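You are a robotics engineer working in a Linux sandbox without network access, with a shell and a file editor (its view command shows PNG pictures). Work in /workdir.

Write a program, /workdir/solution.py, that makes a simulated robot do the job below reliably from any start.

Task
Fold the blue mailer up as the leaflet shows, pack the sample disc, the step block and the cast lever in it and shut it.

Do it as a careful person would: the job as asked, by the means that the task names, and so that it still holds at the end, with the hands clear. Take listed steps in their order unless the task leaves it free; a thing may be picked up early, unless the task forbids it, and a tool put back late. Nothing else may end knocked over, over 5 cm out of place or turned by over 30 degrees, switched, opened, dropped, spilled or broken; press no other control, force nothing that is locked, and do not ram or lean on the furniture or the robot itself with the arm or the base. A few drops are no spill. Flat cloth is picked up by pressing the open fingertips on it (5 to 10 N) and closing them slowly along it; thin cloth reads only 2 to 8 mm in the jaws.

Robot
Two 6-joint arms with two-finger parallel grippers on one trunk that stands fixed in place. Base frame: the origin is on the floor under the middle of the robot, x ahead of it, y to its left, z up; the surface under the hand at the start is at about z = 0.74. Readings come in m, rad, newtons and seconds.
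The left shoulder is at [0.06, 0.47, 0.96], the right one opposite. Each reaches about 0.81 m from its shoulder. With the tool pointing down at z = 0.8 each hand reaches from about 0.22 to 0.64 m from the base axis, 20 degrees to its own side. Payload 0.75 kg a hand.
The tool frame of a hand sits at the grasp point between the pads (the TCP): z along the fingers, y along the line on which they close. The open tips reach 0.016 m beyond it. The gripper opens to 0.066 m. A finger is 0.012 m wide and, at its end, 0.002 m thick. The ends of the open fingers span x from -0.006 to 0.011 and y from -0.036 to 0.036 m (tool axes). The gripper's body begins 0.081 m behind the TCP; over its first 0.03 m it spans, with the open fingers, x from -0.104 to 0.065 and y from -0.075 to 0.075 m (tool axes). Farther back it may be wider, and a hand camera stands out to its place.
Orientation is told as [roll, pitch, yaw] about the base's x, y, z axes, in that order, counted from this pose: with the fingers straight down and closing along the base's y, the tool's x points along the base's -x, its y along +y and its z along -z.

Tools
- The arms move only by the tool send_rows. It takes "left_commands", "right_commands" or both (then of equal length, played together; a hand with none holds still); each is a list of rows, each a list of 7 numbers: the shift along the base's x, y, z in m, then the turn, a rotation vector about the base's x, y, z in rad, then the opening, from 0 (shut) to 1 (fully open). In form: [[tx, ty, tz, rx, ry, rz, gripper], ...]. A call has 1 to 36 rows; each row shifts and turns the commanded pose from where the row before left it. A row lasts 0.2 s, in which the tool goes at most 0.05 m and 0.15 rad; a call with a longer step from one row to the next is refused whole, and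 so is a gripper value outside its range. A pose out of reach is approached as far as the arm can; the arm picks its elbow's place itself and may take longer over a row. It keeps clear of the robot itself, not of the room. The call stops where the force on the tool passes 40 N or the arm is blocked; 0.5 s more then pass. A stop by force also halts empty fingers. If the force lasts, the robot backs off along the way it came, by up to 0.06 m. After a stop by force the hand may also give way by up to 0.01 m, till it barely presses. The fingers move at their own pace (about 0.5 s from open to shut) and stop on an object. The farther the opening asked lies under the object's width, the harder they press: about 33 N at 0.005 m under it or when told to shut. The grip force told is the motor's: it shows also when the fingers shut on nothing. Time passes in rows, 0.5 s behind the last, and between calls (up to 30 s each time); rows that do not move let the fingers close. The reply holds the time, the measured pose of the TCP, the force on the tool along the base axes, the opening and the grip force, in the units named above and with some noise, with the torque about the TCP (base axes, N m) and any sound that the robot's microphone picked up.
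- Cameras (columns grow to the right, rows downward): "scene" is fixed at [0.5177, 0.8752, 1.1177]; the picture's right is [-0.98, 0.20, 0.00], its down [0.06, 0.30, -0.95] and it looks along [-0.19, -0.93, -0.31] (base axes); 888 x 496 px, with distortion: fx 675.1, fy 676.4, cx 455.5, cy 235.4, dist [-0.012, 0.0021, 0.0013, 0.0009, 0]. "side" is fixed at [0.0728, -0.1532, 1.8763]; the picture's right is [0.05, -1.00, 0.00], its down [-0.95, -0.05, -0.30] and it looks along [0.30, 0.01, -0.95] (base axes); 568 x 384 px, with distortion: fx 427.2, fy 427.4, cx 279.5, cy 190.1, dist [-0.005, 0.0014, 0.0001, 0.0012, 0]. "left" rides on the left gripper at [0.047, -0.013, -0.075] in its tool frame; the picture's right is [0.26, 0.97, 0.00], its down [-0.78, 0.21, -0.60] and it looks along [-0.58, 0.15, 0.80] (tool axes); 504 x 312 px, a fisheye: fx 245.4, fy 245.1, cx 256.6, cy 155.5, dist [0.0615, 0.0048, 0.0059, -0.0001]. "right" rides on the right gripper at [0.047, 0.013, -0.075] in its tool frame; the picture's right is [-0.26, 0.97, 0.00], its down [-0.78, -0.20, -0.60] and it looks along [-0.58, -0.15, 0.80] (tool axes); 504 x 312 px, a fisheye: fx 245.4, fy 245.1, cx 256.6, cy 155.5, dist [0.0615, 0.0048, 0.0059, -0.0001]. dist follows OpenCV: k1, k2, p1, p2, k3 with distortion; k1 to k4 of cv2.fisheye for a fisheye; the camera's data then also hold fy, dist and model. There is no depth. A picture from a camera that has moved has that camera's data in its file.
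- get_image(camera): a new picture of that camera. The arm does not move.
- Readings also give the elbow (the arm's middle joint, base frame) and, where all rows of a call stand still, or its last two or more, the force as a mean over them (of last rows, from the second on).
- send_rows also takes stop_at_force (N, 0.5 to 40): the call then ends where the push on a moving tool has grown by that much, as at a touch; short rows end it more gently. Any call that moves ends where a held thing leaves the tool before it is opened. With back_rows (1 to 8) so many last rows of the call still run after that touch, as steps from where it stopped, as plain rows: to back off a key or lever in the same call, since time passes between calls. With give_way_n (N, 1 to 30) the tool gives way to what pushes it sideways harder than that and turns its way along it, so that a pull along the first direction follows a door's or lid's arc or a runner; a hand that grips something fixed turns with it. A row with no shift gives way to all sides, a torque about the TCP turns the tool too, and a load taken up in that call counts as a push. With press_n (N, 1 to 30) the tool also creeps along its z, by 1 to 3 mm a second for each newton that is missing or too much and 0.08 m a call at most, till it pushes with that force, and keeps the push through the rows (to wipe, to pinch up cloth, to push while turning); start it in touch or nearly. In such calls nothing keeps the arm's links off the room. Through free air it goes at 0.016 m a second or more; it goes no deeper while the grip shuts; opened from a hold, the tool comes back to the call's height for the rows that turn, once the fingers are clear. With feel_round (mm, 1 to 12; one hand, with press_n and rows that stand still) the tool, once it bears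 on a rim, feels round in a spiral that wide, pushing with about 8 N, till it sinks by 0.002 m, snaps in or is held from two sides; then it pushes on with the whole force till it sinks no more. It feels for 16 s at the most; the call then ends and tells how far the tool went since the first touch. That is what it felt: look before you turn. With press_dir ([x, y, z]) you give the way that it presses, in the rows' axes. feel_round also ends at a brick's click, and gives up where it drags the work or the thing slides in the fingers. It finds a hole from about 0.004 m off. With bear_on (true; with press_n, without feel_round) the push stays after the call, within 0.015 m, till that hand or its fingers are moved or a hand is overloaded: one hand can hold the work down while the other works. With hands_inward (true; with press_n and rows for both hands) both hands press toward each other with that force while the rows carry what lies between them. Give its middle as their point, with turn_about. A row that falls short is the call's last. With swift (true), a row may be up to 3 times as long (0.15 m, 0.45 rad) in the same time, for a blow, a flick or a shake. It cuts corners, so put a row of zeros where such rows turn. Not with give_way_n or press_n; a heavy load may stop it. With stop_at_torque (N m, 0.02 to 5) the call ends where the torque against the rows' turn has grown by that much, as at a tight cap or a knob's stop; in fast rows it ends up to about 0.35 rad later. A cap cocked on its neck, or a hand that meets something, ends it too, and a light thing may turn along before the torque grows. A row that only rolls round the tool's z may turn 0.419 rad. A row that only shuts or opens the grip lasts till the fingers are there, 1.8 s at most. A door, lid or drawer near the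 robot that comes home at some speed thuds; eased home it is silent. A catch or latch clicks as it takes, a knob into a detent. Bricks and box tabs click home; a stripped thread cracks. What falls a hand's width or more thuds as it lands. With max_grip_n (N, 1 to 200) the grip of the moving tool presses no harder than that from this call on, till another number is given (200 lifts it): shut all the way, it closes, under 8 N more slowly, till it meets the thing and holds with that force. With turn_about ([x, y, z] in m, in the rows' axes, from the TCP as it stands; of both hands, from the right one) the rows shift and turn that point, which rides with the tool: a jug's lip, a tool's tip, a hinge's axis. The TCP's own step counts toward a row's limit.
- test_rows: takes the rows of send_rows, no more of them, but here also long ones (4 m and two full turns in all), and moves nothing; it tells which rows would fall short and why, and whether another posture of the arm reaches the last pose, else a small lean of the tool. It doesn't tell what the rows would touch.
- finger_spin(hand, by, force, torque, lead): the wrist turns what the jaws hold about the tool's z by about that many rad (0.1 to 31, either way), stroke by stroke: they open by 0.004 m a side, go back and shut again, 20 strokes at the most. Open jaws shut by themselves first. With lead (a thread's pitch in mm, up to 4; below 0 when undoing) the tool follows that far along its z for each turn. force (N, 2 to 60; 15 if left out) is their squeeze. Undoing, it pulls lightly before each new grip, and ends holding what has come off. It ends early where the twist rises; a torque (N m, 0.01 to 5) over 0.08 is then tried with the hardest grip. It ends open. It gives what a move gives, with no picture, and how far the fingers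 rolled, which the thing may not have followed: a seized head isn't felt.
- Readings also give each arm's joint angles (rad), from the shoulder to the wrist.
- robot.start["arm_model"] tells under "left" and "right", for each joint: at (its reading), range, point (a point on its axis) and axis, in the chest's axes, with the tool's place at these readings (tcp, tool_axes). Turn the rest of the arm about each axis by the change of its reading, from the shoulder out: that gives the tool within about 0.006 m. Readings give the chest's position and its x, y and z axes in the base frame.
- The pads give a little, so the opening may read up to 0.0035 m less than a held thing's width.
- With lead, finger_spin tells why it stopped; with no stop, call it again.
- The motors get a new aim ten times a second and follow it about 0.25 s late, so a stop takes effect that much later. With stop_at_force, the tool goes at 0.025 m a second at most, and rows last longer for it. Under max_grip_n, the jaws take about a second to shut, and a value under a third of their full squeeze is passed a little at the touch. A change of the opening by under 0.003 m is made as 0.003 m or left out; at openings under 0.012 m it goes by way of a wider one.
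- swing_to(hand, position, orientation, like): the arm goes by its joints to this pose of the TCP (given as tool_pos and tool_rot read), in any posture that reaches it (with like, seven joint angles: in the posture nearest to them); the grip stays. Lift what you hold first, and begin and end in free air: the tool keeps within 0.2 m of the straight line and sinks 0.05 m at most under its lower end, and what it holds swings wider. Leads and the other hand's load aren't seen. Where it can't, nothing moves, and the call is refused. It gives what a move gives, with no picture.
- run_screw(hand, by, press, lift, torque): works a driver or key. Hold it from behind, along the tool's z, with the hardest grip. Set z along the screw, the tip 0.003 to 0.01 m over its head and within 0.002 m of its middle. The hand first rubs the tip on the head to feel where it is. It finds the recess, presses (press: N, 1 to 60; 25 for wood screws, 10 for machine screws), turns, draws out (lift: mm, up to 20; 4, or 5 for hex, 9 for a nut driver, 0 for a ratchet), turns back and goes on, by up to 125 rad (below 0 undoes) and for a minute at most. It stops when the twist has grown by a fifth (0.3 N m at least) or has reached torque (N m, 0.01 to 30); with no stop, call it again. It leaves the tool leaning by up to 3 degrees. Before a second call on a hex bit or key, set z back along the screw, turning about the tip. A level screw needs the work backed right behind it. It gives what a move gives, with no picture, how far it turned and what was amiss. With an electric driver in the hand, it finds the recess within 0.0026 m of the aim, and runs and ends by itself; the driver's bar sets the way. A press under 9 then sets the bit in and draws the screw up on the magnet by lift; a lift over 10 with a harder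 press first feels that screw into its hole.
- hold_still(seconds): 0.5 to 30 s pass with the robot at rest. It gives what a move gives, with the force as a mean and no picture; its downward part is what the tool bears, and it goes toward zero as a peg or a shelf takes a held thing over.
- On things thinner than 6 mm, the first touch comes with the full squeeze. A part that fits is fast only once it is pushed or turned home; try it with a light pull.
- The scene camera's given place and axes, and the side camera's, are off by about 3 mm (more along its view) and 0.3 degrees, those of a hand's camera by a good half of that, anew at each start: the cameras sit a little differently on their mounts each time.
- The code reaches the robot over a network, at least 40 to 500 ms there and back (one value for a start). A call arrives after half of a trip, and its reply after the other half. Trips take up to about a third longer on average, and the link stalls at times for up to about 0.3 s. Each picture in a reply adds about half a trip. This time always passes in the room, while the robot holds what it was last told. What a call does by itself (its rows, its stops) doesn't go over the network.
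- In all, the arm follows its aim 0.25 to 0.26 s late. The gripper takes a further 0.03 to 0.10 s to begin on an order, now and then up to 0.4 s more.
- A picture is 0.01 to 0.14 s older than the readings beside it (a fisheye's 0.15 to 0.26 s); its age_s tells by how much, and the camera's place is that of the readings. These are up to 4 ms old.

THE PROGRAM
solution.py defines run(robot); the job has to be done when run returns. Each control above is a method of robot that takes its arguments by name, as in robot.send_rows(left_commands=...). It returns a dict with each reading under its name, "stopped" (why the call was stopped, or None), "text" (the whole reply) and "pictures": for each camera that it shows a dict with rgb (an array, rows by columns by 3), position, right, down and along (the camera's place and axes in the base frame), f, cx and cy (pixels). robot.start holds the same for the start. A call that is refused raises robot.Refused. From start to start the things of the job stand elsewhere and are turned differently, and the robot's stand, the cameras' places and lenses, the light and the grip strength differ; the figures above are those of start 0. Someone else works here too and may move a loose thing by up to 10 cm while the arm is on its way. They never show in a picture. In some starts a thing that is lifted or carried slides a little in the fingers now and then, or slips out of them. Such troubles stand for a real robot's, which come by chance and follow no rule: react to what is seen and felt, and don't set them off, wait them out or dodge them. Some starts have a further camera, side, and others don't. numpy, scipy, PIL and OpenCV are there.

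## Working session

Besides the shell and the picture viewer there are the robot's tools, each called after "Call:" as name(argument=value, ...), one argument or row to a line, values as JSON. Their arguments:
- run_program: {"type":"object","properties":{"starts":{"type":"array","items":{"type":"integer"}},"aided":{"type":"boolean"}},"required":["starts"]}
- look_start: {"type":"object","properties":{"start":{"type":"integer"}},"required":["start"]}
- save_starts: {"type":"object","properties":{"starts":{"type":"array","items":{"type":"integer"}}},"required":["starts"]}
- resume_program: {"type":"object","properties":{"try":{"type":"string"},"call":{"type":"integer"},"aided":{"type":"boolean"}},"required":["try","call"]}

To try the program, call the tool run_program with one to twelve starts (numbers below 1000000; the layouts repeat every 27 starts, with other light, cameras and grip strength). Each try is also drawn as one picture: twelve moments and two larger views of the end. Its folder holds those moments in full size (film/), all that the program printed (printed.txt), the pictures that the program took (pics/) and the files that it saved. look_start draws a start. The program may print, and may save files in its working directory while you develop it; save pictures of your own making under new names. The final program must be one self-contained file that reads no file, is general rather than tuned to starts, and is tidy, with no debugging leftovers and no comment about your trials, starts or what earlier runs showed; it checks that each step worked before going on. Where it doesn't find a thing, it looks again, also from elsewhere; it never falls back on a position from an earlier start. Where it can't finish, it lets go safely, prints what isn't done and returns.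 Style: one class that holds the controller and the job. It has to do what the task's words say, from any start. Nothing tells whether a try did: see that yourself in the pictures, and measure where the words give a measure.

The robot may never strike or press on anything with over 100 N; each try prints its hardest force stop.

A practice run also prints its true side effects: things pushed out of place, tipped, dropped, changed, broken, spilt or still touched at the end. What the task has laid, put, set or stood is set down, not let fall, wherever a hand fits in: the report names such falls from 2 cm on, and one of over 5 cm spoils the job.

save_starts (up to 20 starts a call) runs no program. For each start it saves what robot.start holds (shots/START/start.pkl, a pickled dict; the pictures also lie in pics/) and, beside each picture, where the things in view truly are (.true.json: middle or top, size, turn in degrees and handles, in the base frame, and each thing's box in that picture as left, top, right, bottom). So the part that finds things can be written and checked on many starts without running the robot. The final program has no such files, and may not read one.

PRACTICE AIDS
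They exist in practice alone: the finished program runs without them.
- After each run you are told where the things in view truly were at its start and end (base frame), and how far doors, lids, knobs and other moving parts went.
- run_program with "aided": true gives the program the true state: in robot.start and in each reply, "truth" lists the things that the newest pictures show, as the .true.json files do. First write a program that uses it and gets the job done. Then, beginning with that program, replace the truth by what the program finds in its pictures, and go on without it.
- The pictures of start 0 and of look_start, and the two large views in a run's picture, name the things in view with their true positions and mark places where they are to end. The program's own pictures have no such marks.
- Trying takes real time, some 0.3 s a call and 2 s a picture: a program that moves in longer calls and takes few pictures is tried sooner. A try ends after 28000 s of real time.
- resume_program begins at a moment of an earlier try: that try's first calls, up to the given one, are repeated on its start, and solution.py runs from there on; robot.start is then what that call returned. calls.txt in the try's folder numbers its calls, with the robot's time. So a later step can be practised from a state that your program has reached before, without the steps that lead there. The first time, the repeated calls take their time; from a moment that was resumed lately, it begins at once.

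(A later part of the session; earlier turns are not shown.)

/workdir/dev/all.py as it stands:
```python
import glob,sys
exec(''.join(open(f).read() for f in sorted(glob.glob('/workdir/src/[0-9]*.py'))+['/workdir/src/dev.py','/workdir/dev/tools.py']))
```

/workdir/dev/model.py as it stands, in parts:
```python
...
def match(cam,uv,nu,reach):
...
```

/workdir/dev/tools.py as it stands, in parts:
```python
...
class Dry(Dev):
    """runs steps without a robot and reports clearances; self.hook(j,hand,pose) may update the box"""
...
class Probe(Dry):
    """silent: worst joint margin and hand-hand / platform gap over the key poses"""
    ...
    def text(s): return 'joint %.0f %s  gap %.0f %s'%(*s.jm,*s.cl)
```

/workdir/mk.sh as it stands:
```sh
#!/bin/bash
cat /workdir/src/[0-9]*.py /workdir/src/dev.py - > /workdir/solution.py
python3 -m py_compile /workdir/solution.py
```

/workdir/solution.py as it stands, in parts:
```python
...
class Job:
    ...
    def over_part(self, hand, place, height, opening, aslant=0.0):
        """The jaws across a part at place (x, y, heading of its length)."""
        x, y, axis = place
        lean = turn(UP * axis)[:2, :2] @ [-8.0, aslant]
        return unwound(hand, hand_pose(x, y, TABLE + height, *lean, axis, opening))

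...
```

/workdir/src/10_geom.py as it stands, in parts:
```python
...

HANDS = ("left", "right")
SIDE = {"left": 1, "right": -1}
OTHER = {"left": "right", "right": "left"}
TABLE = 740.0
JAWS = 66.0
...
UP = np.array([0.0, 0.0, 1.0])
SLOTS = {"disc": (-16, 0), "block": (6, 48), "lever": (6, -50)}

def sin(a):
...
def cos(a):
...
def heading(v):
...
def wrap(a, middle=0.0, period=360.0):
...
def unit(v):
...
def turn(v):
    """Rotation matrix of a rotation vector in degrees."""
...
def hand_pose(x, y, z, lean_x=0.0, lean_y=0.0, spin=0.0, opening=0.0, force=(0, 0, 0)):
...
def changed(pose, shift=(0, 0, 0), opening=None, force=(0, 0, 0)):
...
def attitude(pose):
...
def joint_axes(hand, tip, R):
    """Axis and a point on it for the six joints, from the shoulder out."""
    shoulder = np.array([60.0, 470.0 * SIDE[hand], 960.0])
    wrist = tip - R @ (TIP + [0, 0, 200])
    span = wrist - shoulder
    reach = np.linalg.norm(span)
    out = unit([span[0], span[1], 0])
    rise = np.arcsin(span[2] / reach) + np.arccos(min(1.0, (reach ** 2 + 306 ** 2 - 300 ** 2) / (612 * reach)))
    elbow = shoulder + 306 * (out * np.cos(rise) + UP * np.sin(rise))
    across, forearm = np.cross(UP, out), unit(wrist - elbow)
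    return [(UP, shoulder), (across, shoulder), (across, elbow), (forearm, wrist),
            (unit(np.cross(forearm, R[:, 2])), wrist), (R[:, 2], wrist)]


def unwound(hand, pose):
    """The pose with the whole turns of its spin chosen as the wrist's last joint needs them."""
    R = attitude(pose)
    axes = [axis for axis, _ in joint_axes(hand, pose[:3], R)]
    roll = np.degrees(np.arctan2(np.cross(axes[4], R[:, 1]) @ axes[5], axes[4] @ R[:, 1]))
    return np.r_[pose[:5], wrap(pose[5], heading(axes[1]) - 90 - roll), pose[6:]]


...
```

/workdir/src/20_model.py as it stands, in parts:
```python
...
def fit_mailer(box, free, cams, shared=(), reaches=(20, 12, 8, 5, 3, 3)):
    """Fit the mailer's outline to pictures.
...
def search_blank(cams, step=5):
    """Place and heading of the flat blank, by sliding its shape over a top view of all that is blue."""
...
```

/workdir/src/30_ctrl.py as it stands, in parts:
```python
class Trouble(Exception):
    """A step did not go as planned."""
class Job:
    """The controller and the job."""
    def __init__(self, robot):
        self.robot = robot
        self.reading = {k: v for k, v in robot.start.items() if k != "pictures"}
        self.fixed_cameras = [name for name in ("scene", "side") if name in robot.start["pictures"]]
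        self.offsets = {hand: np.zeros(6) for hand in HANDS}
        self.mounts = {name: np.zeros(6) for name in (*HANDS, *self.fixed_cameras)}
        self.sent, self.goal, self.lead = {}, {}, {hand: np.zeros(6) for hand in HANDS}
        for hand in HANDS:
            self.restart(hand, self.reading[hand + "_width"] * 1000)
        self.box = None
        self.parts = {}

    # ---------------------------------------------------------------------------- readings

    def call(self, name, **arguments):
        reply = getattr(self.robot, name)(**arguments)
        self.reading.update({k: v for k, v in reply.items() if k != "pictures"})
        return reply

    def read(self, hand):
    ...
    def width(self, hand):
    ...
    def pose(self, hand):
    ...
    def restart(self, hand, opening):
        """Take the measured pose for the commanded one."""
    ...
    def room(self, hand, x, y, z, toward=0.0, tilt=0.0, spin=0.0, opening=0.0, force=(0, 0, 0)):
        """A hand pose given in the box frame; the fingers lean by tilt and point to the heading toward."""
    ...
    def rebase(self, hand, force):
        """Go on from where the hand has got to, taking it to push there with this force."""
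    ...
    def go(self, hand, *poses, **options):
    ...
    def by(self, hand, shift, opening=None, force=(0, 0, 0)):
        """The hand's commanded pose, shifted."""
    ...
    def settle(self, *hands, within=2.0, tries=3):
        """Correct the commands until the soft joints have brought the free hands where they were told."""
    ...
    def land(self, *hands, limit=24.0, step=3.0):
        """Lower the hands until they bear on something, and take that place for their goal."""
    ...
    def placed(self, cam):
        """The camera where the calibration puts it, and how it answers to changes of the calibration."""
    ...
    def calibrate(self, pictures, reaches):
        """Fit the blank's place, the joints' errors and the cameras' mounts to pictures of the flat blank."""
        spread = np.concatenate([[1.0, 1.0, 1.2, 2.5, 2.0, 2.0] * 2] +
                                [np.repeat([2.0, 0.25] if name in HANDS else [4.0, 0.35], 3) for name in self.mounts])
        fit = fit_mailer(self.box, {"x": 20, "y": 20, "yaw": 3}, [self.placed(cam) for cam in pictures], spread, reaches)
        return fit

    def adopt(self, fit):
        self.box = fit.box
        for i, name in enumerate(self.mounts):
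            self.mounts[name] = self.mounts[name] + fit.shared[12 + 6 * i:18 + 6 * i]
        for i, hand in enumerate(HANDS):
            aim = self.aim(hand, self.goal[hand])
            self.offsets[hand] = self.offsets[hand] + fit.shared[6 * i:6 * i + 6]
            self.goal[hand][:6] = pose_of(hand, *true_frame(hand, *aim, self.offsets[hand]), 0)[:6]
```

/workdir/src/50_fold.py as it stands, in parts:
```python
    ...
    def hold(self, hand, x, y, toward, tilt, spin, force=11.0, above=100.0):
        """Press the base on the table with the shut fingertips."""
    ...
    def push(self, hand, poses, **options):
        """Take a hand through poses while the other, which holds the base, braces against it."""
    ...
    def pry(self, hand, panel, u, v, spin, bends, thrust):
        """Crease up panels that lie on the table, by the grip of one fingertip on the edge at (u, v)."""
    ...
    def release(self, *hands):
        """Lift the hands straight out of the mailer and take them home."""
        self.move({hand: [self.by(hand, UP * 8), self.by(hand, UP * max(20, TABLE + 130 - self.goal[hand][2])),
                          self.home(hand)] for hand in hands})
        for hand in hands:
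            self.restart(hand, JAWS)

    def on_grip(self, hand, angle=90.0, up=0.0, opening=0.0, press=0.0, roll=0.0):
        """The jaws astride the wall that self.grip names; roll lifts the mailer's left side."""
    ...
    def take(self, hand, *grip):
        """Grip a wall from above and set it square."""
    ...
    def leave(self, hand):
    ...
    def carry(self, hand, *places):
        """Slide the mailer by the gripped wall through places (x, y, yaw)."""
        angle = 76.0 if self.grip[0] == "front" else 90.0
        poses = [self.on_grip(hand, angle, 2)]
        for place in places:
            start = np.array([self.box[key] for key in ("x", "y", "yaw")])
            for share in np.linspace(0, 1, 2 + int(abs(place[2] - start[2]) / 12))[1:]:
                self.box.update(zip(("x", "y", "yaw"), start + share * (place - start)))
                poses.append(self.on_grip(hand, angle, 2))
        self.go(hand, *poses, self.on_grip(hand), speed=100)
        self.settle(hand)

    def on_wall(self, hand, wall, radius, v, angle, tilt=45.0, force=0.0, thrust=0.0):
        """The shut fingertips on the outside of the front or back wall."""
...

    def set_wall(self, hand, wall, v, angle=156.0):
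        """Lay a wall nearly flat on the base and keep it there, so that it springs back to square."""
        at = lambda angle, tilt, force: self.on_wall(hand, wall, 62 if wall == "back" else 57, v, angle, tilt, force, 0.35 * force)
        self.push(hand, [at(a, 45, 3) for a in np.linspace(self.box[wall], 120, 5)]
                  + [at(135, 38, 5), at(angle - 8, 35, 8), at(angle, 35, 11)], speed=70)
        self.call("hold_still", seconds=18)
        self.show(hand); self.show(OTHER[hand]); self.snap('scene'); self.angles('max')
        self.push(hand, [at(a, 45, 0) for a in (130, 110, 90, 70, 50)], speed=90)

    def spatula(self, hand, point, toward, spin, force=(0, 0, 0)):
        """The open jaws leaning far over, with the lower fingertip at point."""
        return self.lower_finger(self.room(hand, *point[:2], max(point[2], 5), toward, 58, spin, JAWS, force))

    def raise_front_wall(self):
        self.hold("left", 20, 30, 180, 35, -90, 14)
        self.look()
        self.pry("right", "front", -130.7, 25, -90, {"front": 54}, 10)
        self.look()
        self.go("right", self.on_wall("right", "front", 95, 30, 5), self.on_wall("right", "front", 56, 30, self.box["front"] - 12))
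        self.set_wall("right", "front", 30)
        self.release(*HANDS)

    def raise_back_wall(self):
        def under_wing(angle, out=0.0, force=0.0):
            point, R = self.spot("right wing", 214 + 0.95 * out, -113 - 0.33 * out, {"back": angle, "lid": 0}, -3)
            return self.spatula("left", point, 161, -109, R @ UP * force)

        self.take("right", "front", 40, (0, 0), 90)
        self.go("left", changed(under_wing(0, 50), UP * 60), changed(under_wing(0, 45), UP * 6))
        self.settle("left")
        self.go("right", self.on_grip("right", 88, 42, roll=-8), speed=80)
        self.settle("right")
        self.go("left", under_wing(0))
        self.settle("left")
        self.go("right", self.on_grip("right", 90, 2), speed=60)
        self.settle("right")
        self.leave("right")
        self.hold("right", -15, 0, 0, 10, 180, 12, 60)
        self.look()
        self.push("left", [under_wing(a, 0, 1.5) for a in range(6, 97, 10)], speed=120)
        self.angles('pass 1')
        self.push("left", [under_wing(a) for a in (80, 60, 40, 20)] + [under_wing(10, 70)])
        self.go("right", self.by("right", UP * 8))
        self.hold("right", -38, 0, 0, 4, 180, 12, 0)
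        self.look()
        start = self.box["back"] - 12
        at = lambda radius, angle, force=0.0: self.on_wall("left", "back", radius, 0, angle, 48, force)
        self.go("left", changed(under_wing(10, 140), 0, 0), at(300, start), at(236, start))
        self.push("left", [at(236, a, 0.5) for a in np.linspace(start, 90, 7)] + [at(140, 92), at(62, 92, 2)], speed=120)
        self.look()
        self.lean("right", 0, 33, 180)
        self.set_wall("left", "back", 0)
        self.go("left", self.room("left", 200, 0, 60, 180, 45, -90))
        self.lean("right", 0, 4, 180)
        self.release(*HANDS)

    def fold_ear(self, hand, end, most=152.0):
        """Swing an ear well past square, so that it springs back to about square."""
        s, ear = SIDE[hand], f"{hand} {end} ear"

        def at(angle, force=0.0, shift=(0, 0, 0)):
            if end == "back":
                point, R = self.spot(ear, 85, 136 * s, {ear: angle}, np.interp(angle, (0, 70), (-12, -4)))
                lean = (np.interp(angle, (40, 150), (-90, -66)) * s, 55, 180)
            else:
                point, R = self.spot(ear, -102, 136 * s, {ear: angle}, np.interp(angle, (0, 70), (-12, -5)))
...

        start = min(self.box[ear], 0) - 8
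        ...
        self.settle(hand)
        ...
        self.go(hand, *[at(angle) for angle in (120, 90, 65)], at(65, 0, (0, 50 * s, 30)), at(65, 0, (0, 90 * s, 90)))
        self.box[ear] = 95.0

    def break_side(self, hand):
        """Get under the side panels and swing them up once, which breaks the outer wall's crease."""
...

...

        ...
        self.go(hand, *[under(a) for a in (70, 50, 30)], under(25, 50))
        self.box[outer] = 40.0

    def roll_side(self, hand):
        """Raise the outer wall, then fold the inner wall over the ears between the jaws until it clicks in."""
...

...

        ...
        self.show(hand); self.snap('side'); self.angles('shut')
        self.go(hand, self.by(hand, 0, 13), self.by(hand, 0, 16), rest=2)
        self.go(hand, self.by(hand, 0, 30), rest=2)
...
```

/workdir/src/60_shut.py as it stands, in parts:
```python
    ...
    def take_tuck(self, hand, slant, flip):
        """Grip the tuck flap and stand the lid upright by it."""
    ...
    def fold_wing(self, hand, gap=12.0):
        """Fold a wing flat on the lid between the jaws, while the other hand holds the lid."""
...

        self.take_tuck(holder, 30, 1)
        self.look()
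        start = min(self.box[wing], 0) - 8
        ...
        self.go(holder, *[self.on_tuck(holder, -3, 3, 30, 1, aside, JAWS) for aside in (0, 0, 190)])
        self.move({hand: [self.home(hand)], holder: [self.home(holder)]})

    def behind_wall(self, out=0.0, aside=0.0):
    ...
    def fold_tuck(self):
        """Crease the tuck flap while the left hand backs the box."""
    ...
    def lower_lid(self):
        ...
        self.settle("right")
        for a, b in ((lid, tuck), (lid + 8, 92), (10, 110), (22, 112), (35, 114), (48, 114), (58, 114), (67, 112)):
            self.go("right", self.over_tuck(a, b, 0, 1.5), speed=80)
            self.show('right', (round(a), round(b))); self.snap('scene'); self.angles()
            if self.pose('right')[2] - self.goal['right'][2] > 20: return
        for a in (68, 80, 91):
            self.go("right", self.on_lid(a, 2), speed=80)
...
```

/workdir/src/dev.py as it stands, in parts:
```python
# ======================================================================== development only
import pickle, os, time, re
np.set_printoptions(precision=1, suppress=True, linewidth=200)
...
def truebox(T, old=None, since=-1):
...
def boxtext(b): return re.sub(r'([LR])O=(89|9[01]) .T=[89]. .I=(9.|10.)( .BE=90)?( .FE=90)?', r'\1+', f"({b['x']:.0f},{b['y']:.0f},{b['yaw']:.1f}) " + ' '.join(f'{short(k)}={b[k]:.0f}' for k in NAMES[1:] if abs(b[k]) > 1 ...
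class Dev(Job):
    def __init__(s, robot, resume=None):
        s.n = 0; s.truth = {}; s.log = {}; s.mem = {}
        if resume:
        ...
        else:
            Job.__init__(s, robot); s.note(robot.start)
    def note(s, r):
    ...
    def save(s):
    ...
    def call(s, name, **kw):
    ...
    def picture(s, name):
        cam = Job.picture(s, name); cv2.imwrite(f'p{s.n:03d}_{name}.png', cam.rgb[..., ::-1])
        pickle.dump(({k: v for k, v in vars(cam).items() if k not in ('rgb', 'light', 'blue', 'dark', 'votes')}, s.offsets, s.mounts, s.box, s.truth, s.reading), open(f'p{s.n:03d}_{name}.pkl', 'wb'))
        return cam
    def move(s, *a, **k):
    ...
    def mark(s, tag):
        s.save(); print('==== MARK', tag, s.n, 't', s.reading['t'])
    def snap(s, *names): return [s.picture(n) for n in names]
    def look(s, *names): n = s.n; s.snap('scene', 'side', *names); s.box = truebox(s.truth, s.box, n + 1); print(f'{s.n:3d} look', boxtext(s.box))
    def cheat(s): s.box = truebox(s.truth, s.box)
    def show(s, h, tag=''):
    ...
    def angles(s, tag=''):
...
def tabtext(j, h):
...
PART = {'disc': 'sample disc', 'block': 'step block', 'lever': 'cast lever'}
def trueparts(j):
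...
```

```bash
cd /workdir; cp -r src src_bak1; python3 - <<'EOF'
import re
p='/workdir/src/30_ctrl.py'; s=open(p).read()
s=s.replace('''        self.fixed_cameras = [name for name in ("scene", "side") if name in robot.start["pictures"]]
''','')
s=s.replace('for name in (*HANDS, *self.fixed_cameras)}','for name in CAMERAS}')
s=s.replace('''        fit = fit_mailer(self.box, {"x": 20, "y": 20, "yaw": 3}, [self.placed(cam) for cam in pictures], spread, reaches)
        return fit

    def adopt(self, fit):
        self.box = fit.box
''','''        fit = fit_mailer(self.box, {"x": 20, "y": 20, "yaw": 3}, [self.placed(cam) for cam in pictures], spread, reaches)
        self.box = fit.box
''')
s=s.replace('''self.offsets[hand]), 0)[:6]
''','''self.offsets[hand]), 0)[:6]
        return fit
''')
open(p,'w').write(s)
p='/workdir/src/10_geom.py'; s=open(p).read()
s=s.replace('HANDS = ("left", "right")\n','HANDS = ("left", "right")\nCAMERAS = ("left", "right", "scene")\n')
open(p,'w').write(s)
EOF
cat > src/40_steps.py <<'EOF'

    # --------------------------------------------------------------------------- setting up

    def home(self, hand):
        """Out of the way, with the hand's camera on the middle of the table."""
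        return hand_pose(330, 340 * SIDE[hand], 950, 0, -18 * SIDE[hand], -100 * SIDE[hand], JAWS)

    def go_home(self, *hands):
        self.move({hand: [self.home(hand)] for hand in hands})
        for hand in hands:
            self.restart(hand, JAWS)
            self.go(hand, self.home(hand))

    def survey(self):
        """Find the blank, and calibrate the arms and cameras on it."""
        self.go_home(*HANDS)
        pictures = [self.picture(name) for name in CAMERAS]
        self.box = search_blank(pictures)
        self.calibrate(pictures[-1:], (12, 8, 5, 3))
        middle = self.room("left", 60, 0, 0)
        x, y = np.clip(middle[0], 330, 390), np.clip(middle[1], -60, 60)
        for hand, s in SIDE.items():
            for dx, dy, z, tilt, spin in ((20, 110, 110, 0, -150), (0, 190, 70, 35, -140), (0, 90, 110, 0, -90),
                                          (0, 170, 70, 30, -90), (-30, 80, 100, 0, 0), (0, 190, 70, 50, 0)):
                self.go(hand, hand_pose(x + dx, y + s * dy, TABLE + z, 0, -s * tilt, s * spin, JAWS), rest=1)
                pictures.append(self.picture(hand))
            self.go_home(hand)
        self.calibrate(pictures, (30, 24, 16, 12, 8, 5))
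        fit = self.calibrate(pictures, (8, 5, 3, 3))
        print('survey', fit.good, round(fit.share, 2), boxtext(self.box), self.offsets); self.angles()  #D

    def drag(self, x, y, yaw):
        """Slide the flat blank to a new place under the fingertips of both hands."""
        start = np.array([self.box[key] for key in PLACE])
        step = np.array([x, y, yaw]) - start

        def at(hand, share, height=0.0, force=0.0):
            s, bearing = SIDE[hand], 70 * SIDE[hand] + (share - 0.5) * step[2]
            point = start[:2] + share * step[:2] + 120 * np.array([cos(bearing), sin(bearing)])
            return hand_pose(*point, TABLE + height, -6, -18 * s, -15 * s, 0, UP * -force)

        self.move({hand: [at(hand, 0, 70), at(hand, 0, 12)] for hand in HANDS})
        self.settle(*HANDS)
        self.land(*HANDS)
        heights = {hand: self.goal[hand][2] - TABLE for hand in HANDS}
        self.move({hand: [at(hand, share, heights[hand], 8) for share in np.linspace(0, 1.04, 9)] for hand in HANDS}, speed=80)
        self.show('left'); self.show('right')  #D
        self.box.update(x=x, y=y, yaw=yaw)
        self.release(*HANDS)
        self.look(astray=15)

    def place_blank(self):
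        """Turn the blank's lid to the left, where both hands reach its front and back walls."""
        x, y, yaw = 380, 45, 85
        for _ in range(9):
            self.box["yaw"] = wrap(self.box["yaw"], yaw - 60)
            rest = yaw - self.box["yaw"]
            if abs(rest) < 5 and np.hypot(x - self.box["x"], y - self.box["y"]) < 14:
                return
            most = np.interp(self.box["x"], (240, 320), (25, 62))
            if abs(rest) > 32:
                self.drag(330, 80, self.box["yaw"] + np.clip(rest - 24 * np.sign(rest), -most, most))
            else:
                self.drag(x, y, yaw)
        raise Trouble("the blank could not be slid into place")
EOF
cat > src/55_pack.py <<'EOF'

    # ---------------------------------------------------------------------------- packing

    def over_part(self, hand, place, height, opening, aslant=0.0):
        """The jaws across a part at place (x, y, heading of its length)."""
        x, y, axis = place
        lean = turn(UP * axis)[:2, :2] @ [-8.0, aslant]
        return unwound(hand, hand_pose(x, y, TABLE + height, *lean, axis, opening))

    def grasp_place(self, hand, name, x, y, axis):
        """The place with the heading that keeps the gripper's bulky side over the middle of the table."""
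        arm = heading([x - 60, y - 470 * SIDE[hand]])
        return x, y, min(axis + np.arange(0, 360, 15 if name == "disc" else 180),
                         key=lambda a: abs(x + 106 * cos(a) - 400) + 20 * max(0, abs(wrap(a - arm)) - 155))

    def draw_near(self, hand, name):
        """Slide a part that lies too far off to be gripped nearer, under the fingertips."""
        x, y, _ = self.parts[name]
        s, arm = SIDE[hand], heading([x - 60, y - 470 * SIDE[hand]])
        at = lambda x, y, height, opening=0.0, force=0.0: hand_pose(
            x, y, TABLE + height, 38 * cos(arm), 38 * sin(arm), arm, opening, UP * -force)
        self.go(hand, at(x - 30 * cos(arm), y - 30 * sin(arm), 90, JAWS), rest=1)
        if not self.spy(hand, name):
            return
        x, y, _ = self.parts[name]
        self.go(hand, at(x, y, 50), at(x, y, 25))
        self.settle(hand)
        self.land(hand)
        way = unit([460 - x, 370 * s - y])
        goal = (x, y) + way * (np.hypot(x - 60, y - 470 * s) - 530)
        height = self.goal[hand][2] - TABLE
        self.go(hand, at(x, y, height, 0, 7), at(*goal, height, 0, 7), speed=70)
        self.show(hand, 'drawn')  #D
        self.go(hand, at(*goal, 60), at(*goal, 90, JAWS))
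        self.restart(hand, JAWS)
        self.parts[name] = (*goal, self.parts[name][2])

    def pick(self, name):
        """Grip a part and lift it off the table; gives the hand that holds it."""
        for _ in range(8):
            x, y, _ = seen = self.parts[name]
            hand = "left" if y > -40 else "right"
            place = self.grasp_place(hand, name, *seen)
            if arm_span(hand, self.over_part(hand, place, 90, JAWS)) > 590:
                self.draw_near(hand, name)
                continue
            self.go(hand, self.over_part(hand, place, 90, JAWS), rest=1)
            if not self.spy(hand, name) or np.hypot(*np.subtract(self.parts[name], seen)[:2]) > 20:
                continue
            place = (*self.parts[name][:2], place[2] if name == "disc" else wrap(self.parts[name][2], place[2], 180))
            opening = JAWS if name == "disc" else 56.0
            self.go(hand, self.over_part(hand, place, 60, opening), self.over_part(hand, place, 28, opening))
            self.settle(hand)
            self.go(hand, self.over_part(hand, place, 3, opening), speed=80)
            self.go(hand, self.by(hand, 0, 0), rest=3)
            self.show(hand, name)  #D
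            if abs(self.width(hand) - WIDTHS[name]) < 6:
                self.go(hand, self.by(hand, UP * 24), speed=100)
                return hand
            self.go(hand, *[self.by(hand, 0, JAWS)] * 3, self.by(hand, UP * 87, JAWS))
        raise Trouble(f"the {name} could not be gripped")

    def set_down(self, hand):
        self.settle(hand)
        self.land(hand)
        self.show(hand, 'set')  #D
        self.go(hand, self.by(hand, 0, self.width(hand) + 9), rest=2)
        self.go(hand, self.by(hand, UP * 100))

    def park(self, name):
        """Put a part at the side of the table, clear of the folding."""
        hand = self.pick(name)
        others = [place[:2] for other, place in self.parts.items() if other != name]
        x = max((430, 330, 530), key=lambda x: min(110, *(np.hypot(x - a, 440 * SIDE[hand] - b) for a, b in others)))
        place = (x, 440 * SIDE[hand], 0.0)
        self.go(hand, self.over_part(hand, place, 27, 0), self.over_part(hand, place, 14, 0), speed=150)
        self.set_down(hand)
        self.parts[name] = place

    def stow(self, name):
        hand = self.pick(name)
        x, y = SLOTS[name]
        place = (*self.room(hand, x, y, 0)[:2], self.box["yaw"] + 180)
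        at = lambda height: self.over_part(hand, place, height, 0, -4 * np.sign(y))
        aside = turn(UP * self.box["yaw"]) @ [-20, 210 * SIDE[hand] - y, 0]
        self.go(hand, changed(at(27), aside), speed=150)
        self.settle(hand)
        self.go(hand, changed(at(96), aside * 0.85), at(96), at(20), speed=150)
        self.set_down(hand)
        self.go(hand, self.by(hand, aside))
        self.parts[name] = place

    def handle(self, action, name):
        """Park or stow a part, and look for it again if it gets away."""
        for _ in range(5):
            try:
                action(name)
                break
            except Trouble as trouble:
                print(f"{name}: {trouble}")
                self.release(*HANDS)
                self.find_parts(name)
        else:
            raise Trouble(f"the {name} could not be moved")
        self.go_home(*HANDS)

    def clear_table(self):
        self.find_parts(*SLOTS)
        for name in sorted(SLOTS, key=lambda name: -abs(self.parts[name][1])):
            x, y, _ = self.parts[name]
            if abs(y) < 440 or x > 540:
                self.handle(self.park, name)

    def pack(self):
        for name in SLOTS:
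            self.handle(self.stow, name)
            self.look()
            trueparts(self)  #D
EOF
python3 - <<'EOF'
p='/workdir/src/10_geom.py'; s=open(p).read()
s=s.replace('''SLOTS = {''','''PLACE = ("x", "y", "yaw")
WIDTHS = {"disc": 48.6, "block": 29.2, "lever": 30.2}
SLOTS = {''')
s=s.replace('''def unwound(hand, pose):''','''def arm_span(hand, pose):
    """The distance from the shoulder to the wrist."""
    axes = joint_axes(hand, pose[:3], attitude(pose))
    return np.linalg.norm(axes[3][1] - axes[0][1])


def unwound(hand, pose):''')
open(p,'w').write(s)

p='/workdir/src/50_fold.py'; s=open(p).read()
a=s.index('    def set_wall'); b=s.index('    def spatula')
s=s[:a]+'''    def set_wall(self, hand, wall, v, angle):
        """Lay a wall nearly flat on the base and keep it there, so that it springs back to square."""
        at = lambda angle, tilt, force: self.on_wall(hand, wall, 62 if wall == "back" else 57, v, angle, tilt, force, 0.35 * force)
        self.push(hand, [at(a, 45, 3) for a in np.linspace(self.box[wall], 120, 5)] + [at(135, 38, 5), at(148, 35, 8)], speed=70)
        if wall == "back":
            holder = OTHER[hand]
            out = -attitude(self.goal[holder])[:, 2]
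            self.go(holder, self.by(holder, out * 8), self.by(holder, out * 90), self.room(holder, -190, 0, 100, 0, 33, 180), speed=100)
            self.show(hand); self.snap('scene', 'side'); self.angles('alone')  #D
        self.go(hand, at(angle, 35, 11), speed=70)
        self.call("hold_still", seconds=18)
        self.show(hand); self.show(OTHER[hand]); self.snap('scene', 'side'); self.angles('max')  #D
        self.go(hand, *[at(a, 45, 0) for a in (145, 130, 110, 90, 70, 50)], speed=90)

'''+s[b:]
a=s.index('    def raise_front_wall'); b=s.index('    def raise_back_wall')
s=s[:a]+'''    def raise_front_wall(self):
        self.hold("left", 20, 30, 180, 35, -90, 14)
        self.look()
        for v in (25, 35, 10, 25):
            self.pry("right", "front", -130.7, v, -90, {"front": 54}, 10)
            self.look({"front": 15})
            if self.box["front"] > 11:
                break
        else:
            raise Trouble("the front wall could not be lifted")
        self.go("right", self.on_wall("right", "front", 95, 30, 5), self.on_wall("right", "front", 56, 30, self.box["front"] - 12))
        self.set_wall("right", "front", 30, 156)
        self.go("left", self.by("left", 0, force=UP * -10))
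        self.release(*HANDS)
        self.look({"front": 93, "left front ear": -15, "right front ear": -15})

'''+s[b:]
s=s.replace('''        self.hold("right", -15, 0, 0, 10, 180, 12, 60)
        self.look()''','''        self.hold("right", -15, 0, 0, 10, 180, 12, 60)
        self.look({"front": 85, "back": 2})''')
s=s.replace('''        self.hold("right", -38, 0, 0, 4, 180, 12, 0)
        self.look()''','''        self.hold("right", -38, 0, 0, 4, 180, 12, 0)
        self.look({"front": 80, "back": 34, "left front ear": -30, "right front ear": -30})''')
s=s.replace('''speed=120)
        self.look()
        self.lean("right", 0, 33, 180)
        self.set_wall("left", "back", 0)
        self.go("left", self.room("left", 200, 0, 60, 180, 45, -90))
        self.lean("right", 0, 4, 180)
        self.release(*HANDS)
''','''speed=120)
        self.look({"back": 92})
        self.lean("right", 0, 33, 180)
        self.set_wall("left", "back", 0, 168)
        self.go("left", self.room("left", 200, 0, 60, 180, 45, -90))
        self.go_home(*HANDS)
        self.look({"front": 75, "back": 90, "lid": -22, "left back ear": -25, "right back ear": -25,
                   "left front ear": -17, "right front ear": -17}, 12)
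''')
s=s.replace('''        self.move({hand: [self.by(hand, UP * 8), self.by(hand, UP * max(20, TABLE + 130 - self.goal[hand][2])),
                          self.home(hand)] for hand in hands})
        for hand in hands:
            self.restart(hand, JAWS)
''','''        self.move({hand: [self.by(hand, UP * 8), self.by(hand, UP * max(20, TABLE + 130 - self.goal[hand][2]))] for hand in hands})
        self.go_home(*hands)
''')
s=s.replace('for key in ("x", "y", "yaw")])','for key in PLACE])').replace('zip(("x", "y", "yaw"), start','zip(PLACE, start')
s=s.replace('''        self.box[ear] = 95.0
''','''        self.go_home(hand)
        self.look({ear: 95})
''')
s=s.replace('''        self.box[outer] = 40.0
''','''        self.look({outer: 40})
''')
a=s.index("        self.go(hand, self.by(hand, 0, 13), self.by(hand, 0, 16), rest=2)")
s=s[:a]+'''        for push in (22, 30, 34):
            self.go(hand, self.by(hand, 0, 0), self.by(hand, 0, 0, UP * -push), rest=2)
            self.show(hand); self.snap('scene', 'side'); print(tabtext(self, hand))  #D
            self.heard = ""
            self.go(hand, self.by(hand, 0, 13, UP * -push), rest=2)
            self.go(hand, self.by(hand, 0, 14))
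            self.show(hand); self.snap('scene', 'side'); print(tabtext(self, hand), self.heard)  #D
            if "click" in self.heard:
                break
        self.go(hand, self.by(hand, 0, 30), rest=2)
        self.grip = (hand, -14, (10, 0), 0)
        self.rebase(hand, (0, 0, 0))
        self.go(hand, self.on_grip(hand, opening=30))
        self.box.update({f"{hand} outer": 90, f"{hand} top": 82, f"{hand} inner": 98, f"{hand} front ear": 90, f"{hand} back ear": 90})
        self.look()

    def fold_side(self, hand):
        """Fold one side's ears in and roll its wall over them, while the other hand holds the box."""
        holder = OTHER[hand]
        self.go(holder, self.on_grip(holder, press=7))
        self.look()
        self.fold_ear(hand, "front")
        self.fold_ear(hand, "back")
        self.mark('ears')  #D
        self.break_side(hand)
        self.mark('broken')  #D
        grip = self.grip
        self.roll_side(hand)
        self.grip, grip = grip, self.grip
        self.leave(holder)
        self.go_home(holder)
        self.grip = grip

    def fold_sides(self):
        self.take("right", "front", -55, (0, 12), 90)
        self.carry("right", (370, 100, self.box["yaw"]), (370, 100, 20), (360, 0, -15))
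        self.mark('B')  #D
        self.fold_side("left")
        self.mark('left side')  #D
        self.settle("left")
        self.go("left", self.on_grip("left"), rest=2)
        self.carry("left", (360, 0, 14))
        self.fold_side("right")
        self.mark('right side')  #D
        self.settle("right")
        self.go("right", self.on_grip("right"), rest=2)
        self.carry("right", (330, -50, 12))
        self.leave("right")
        self.go_home("right")
        self.look()
'''
s=s.replace('def fold_ear(self, hand, end, most=152.0)','def fold_ear(self, hand, end, most=156.0)')
import re
s='\n'.join(l+'  #D' if re.match(r'\s+(self\.(show|snap|angles|mark)\(|print\(\'   slip)',l) and not l.endswith('#D') else l for l in s.split('\n'))
open(p,'w').write(s)

p='/workdir/src/60_shut.py'; s=open(p).read()
s=s.replace('''        self.take_tuck(holder, 30, 1)
        self.look()''','''        self.take_tuck(holder, 30, 1)
        self.look({"lid": -8})''')
s=s.replace('''        self.move({hand: [self.home(hand)], holder: [self.home(holder)]})
''','''        self.go_home(*HANDS)
        self.look({wing: 98, "lid": -16}, 12)
''')
s=s.replace('''[:, 2]))

    def over_tuck''','''[:, 2]))
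        self.look({"lid": -14, "tuck": 61})

    def over_tuck''')
s=s.replace("(10, 110), (22, 112), (35, 114), (48, 114), (58, 114), (67, 112)","(10, 112), (22, 116), (35, 120), (48, 120), (58, 120), (67, 116)")
s=s.replace("""            if self.pose('right')[2] - self.goal['right'][2] > 20: return
""","""            if self.pose("right")[2] - self.goal["right"][2] > 20:
                raise Trouble("the tuck flap did not go in")
""")
s+='''        self.go("left", self.behind_wall(25, 20), self.behind_wall(45, 140))
        self.go_home(*HANDS)
        self.look({"lid": 90, "tuck": 88})

    def shut(self):
        for hand in ("right", "left"):
            self.fold_wing(hand)
        self.mark('wings')  #D
        self.fold_tuck()
        self.mark('tuck')  #D
        self.lower_lid()

    def run(self):
        for step in (self.survey, self.clear_table, self.place_blank, self.raise_front_wall, self.raise_back_wall,
                     self.fold_sides, self.pack, self.shut):
            step()
            self.mark(step.__name__)  #D
'''
s='\n'.join(l+'  #D' if re.match(r'\s+(self\.(show|snap|angles|mark)\(|print\(\'   slip)',l) and not l.endswith('#D') else l for l in s.split('\n'))
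open(p,'w').write(s)

p='/workdir/src/30_ctrl.py'; s=open(p).read()
s=s.replace('''        self.reading.update({k: v for k, v in reply.items() if k != "pictures"})
''','''        self.reading.update({k: v for k, v in reply.items() if k != "pictures"})
        self.heard += "".join(line for line in reply["text"].splitlines() if line.startswith("heard"))
''')
s=s.replace('''        self.parts = {}
''','''        self.parts = {}
        self.heard = ""
''')
open(p,'w').write(s)

p='/workdir/src/dev.py'; s=open(p).read()
s=s.replace('''    def look(s, *names): n = s.n; s.snap('scene', 'side', *names); s.box = truebox(s.truth, s.box, n + 1); print(f'{s.n:3d} look', boxtext(s.box))
''','''    def look(s, expected=(), astray=6):
        n = s.n; s.box.update(expected); prior = dict(s.box); s.snap(*CAMERAS, 'side'); s.box = truebox(s.truth, s.box, n + 1); s.box['yaw'] = wrap(s.box['yaw'], prior['yaw'])
        pickle.dump((prior, dict(expected), astray, s.box, s.goal, sys._getframe(1).f_code.co_name), open(f'look{n + 1:03d}.pkl', 'wb')); print(f'{s.n:3d} look', boxtext(s.box)); s.save()
    def find_parts(s, *names):
        s.move({h: [hand_pose(300, 330 * SIDE[h], 1000, 0, 0, -10 * SIDE[h], JAWS)] for h in HANDS}, rest=1); s.snap(*CAMERAS, 'side'); trueparts(s)
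    def spy(s, hand, name):
        s.snap(hand, 'side'); t = s.truth[PART[name]]; s.parts[name] = (*np.array(t['centre'][:2]) * 1000, t['yaw']); return True
''')
s=s.replace('import pickle, os, time, re','import pickle, os, sys, time, re')
s=s.replace("s.n = 0; s.truth = {}; s.log = {}; s.mem = {}","s.n = 0; s.truth = {}; s.log = {}; s.mem = {}; s.heard = ''")
s=s.replace("def snap(s, *names): return [s.picture(n) for n in names]","def snap(s, *names): return [s.picture(n) for n in names if n in s.cams]")
s=s.replace("            Job.__init__(s, robot); s.note(robot.start)","            Job.__init__(s, robot); s.note(robot.start); s.cams = list(robot.start['pictures'])")
s=s.replace("{k: v for k, v in vars(cam).items() if k not in ('rgb', 'light', 'blue', 'dark', 'votes')}","{k: v for k, v in vars(cam).items() if k in ('p', 'R', 'fisheye', 'f', 'c', 'k', 'name', 'hand')}")
open(p,'w').write(s)
EOF
grep -h heard runs/065_start20/printed.txt; grep -h -i 'left the' runs/066_start20/printed.txt | head -3
cat > /tmp/d.py <<'EOF'
exec(open('/workdir/dev/all.py').read())
Dry.mark=lambda *a:None
Dry.restart=lambda *a:None
Dry.rebase=lambda *a:None
for st in ((243,-62,-23),(371,184,-98),(324,-132,-18),(354,31,38)):
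    j=Probe(*st); j.place_blank(); print(st,j.text())
j=Dry(390,40,85,front=75,back=90,lid=-25,LBE=-25,RBE=-25,LFE=-17,RFE=-17); j.lim=10
j.take("right", "front", -55, (0, 12), 90)
j.carry("right", (370, 100, j.box["yaw"]), (370, 100, 20), (360, 0, -15))
EOF
python3 /tmp/d.py 2>&1 | cut -c1-150 | grep -v '^[lr] \[.*\]  $' | head -40
```

```text
   # 355 ['heard: click, click']
   # 390 ['stopped in row 9 (left hand): the held thing left the tool; the commanded pose is now the measured one']
   # 416 ['stopped in row 2 (right hand): the held thing left the tool; the commanded pose is now the measured one']
   # 417 ['stopped in row 1 (right hand): the held thing left the tool; the commanded pose is now the measured one']
(243, -62, -23) joint 7 rp  gap 29 r:fish/plat
(371, 184, -98) joint 8 rR  gap 30 
(324, -132, -18) joint -1 lu  gap 30 
(354, 31, 38) joint 16 lp  gap 30 
r [-74 -55  46]  f/front:-2
r [-62 -55  48]  !R610 !u86 f/front:-5
r [ 85 -16  49]  f/lid:-19 rail/lid:-41 rail/RW:-14 motor/lid:-26 motor/tuck:-21 wrist/tuck:-34 fore/tuck:-5 rail/tuck:3 wrist/lid:7
r [51 37 49]  f/back:-12 f/lid:-26 rail/lid:-39 rail/tuck:5 rail/RW:-16 motor/lid:-20 motor/tuck:-15 wrist/lid:-0 wrist/tuck:-26 fore/tuck:-8 fish/lid
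r [38 26 49]  f/back:-4 f/lid:-8 rail/lid:-3 wrist/lid:9 fish/lid:-23
r [23 17 49]  fish/lid:-17
r [ 7 11 49]  fish/lid:3
r [-44  12  49]  f/front:-3
r [-56 -13  49]  f/front:-10
r [-66 -36  49]  f/front:-7
r [-73 -55  49]  f/front:-1
r [-62 -55  48]  f/front:-4
```

```bash
cd /workdir; python3 - <<'EOF'
p='/workdir/src/40_steps.py'; s=open(p).read()
s=s.replace('''most = np.interp(self.box["x"], (240, 320), (25, 62))''','''most = 62 if self.box["x"] > 305 and abs(self.box["y"] - 50) < 120 else 28''')
open(p,'w').write(s)
p='/workdir/src/50_fold.py'; s=open(p).read()
s=s.replace('''        self.take("right", "front", -55, (0, 12), 90)
        self.carry("right", (370, 100, self.box["yaw"]), (370, 100, 20), (360, 0, -15))
''','''        self.take("right", "front", 20, (0, 0), 90)
        self.carry("right", (370, 100, self.box["yaw"]), (370, 100, 20), (360, 0, -15))
        self.leave("right")
        self.look({"front": 85}, 10)
        self.take("right", "front", -55, (0, 12), 90)
''')
open(p,'w').write(s)
EOF
cat > /tmp/d.py <<'EOF'
exec(open('/workdir/dev/all.py').read())
Dry.mark=lambda *a:None
Dry.restart=lambda *a:None
Dry.rebase=lambda *a:None
def look(s,e=(),astray=0): s.box.update(e)
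Dry.look=look
Dry.heard='click'; tabtext=lambda *a:''
j=Probe(390,40,85,front=75,back=90,lid=-25,LBE=-25,RBE=-25,LFE=-17,RFE=-17); j.take("right", "front", 20, (0, 0), 90)
j.carry("right", (370, 100, j.box["yaw"]), (370, 100, 20), (360, 0, -15)); print(j.text())
j=Dry(360,0,-15,front=85,back=90,lid=-25,LBE=-25,RBE=-25,LFE=-17,RFE=-17); j.lim=8
j.take("right", "front", -55, (0, 12), 90)
print('side'); j.fold_side('left')
j.box['yaw']=14; j.goal['left']=j.on_grip('left'); print('side R'); j.fold_side('right')
print('C');j.carry("right", (330, -50, 12)); j.leave('right'); j.go_home('right')
EOF
python3 /tmp/d.py 2>&1 | cut -c1-130 | sed -E 's/ f\/(L|R)(FE|BE|I|O|T):-?[0-9]+//g; s/ f\/table:[0-9]+//' | grep -v '^[lr] \[.*\] *$' | head -70
```

```text
joint 8 rR  gap 30 
r [-66 -55  48]  f/front:-1
r [-62 -55  48]  f/front:-7
side
l [29 70 25]  rail/LI:7
l [41 59 25]  rail/LT:7 rail/LI:7
l [24 78 25]  rail/LI:8
r [-62 -59  63]  f/front:-1
r [-62 -55  48]  f/front:-1
l [-14  98  88]  rail/LI:-3
l [-14  87  82]  rail/LI:-15
l [-14  78  73]  rail/LI:-22
l [-14  75  64]  rail/LI:-14
l [-14  74  54]  rail/LI:-10
l [-14  73  47]  rail/LI:3
l [-14  84  10]  f/base:5 wrist/O.d405:3
l [-14  95  10]  f/base:5
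l [-14  95  10]  f/base:6

l [-14  95  10]  f/base:5
l [-14  95  10]  f/base:5
 
l [-14  95  10]  f/base:6

l [-14  95  10]  f/base:5
l [-14  95  10]  f/base:5
 
l [-14  95  10]  f/base:6

l [-14  95  10]  f/base:5
l [-14  95  10]  f/base:5
 
l [-14  95  10]  f/base:5
side R
r [ 29 -70  25]  rail/RI:7
r [ 41 -59  25]  rail/RT:7 rail/RI:7
r [ 24 -78  25]  rail/RI:8
r [-14 -98  88]  rail/RI:-3
r [-14 -87  82]  rail/RI:-15
r [-14 -78  73]  rail/RI:-22
r [-14 -75  64]  rail/RI:-14
r [-14 -74  54]  rail/RI:-10
r [-14 -73  47]  rail/RI:3
r [-14 -84  10]  f/base:5
r [-14 -95  10]  f/base:5
r [-14 -95  10]  f/base:6

r [-14 -95  10]  f/base:5
r [-14 -95  10]  f/base:5
 
r [-14 -95  10]  f/base:6

r [-14 -95  10]  f/base:5
r [-14 -95  10]  f/base:5
 
r [-14 -95  10]  f/base:6

r [-14 -95  10]  f/base:5
r [-14 -95  10]  f/base:5
 
r [-14 -95  10]  f/base:5
C
r [ 29 -53  42]  d405/lid:-14 d405/tuck:-6
r [-14 -95  42]  d405/lid:-4 d405/tuck:4 d405/RW:2
```

```bash
cd /workdir; sed -i 's/self.take("right", "front", -55, (0, 12), 90)/self.take("right", "front", -62, (0, 14), 90)/' src/50_fold.py; ./mk.sh <<'EOF'
def run(robot):
    j=Dev(robot)
    try: j.run()
    except Trouble as t: print('TROUBLE',t); j.snap('scene','side'); j.angles()
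EOF
```

```text
(no output)
```

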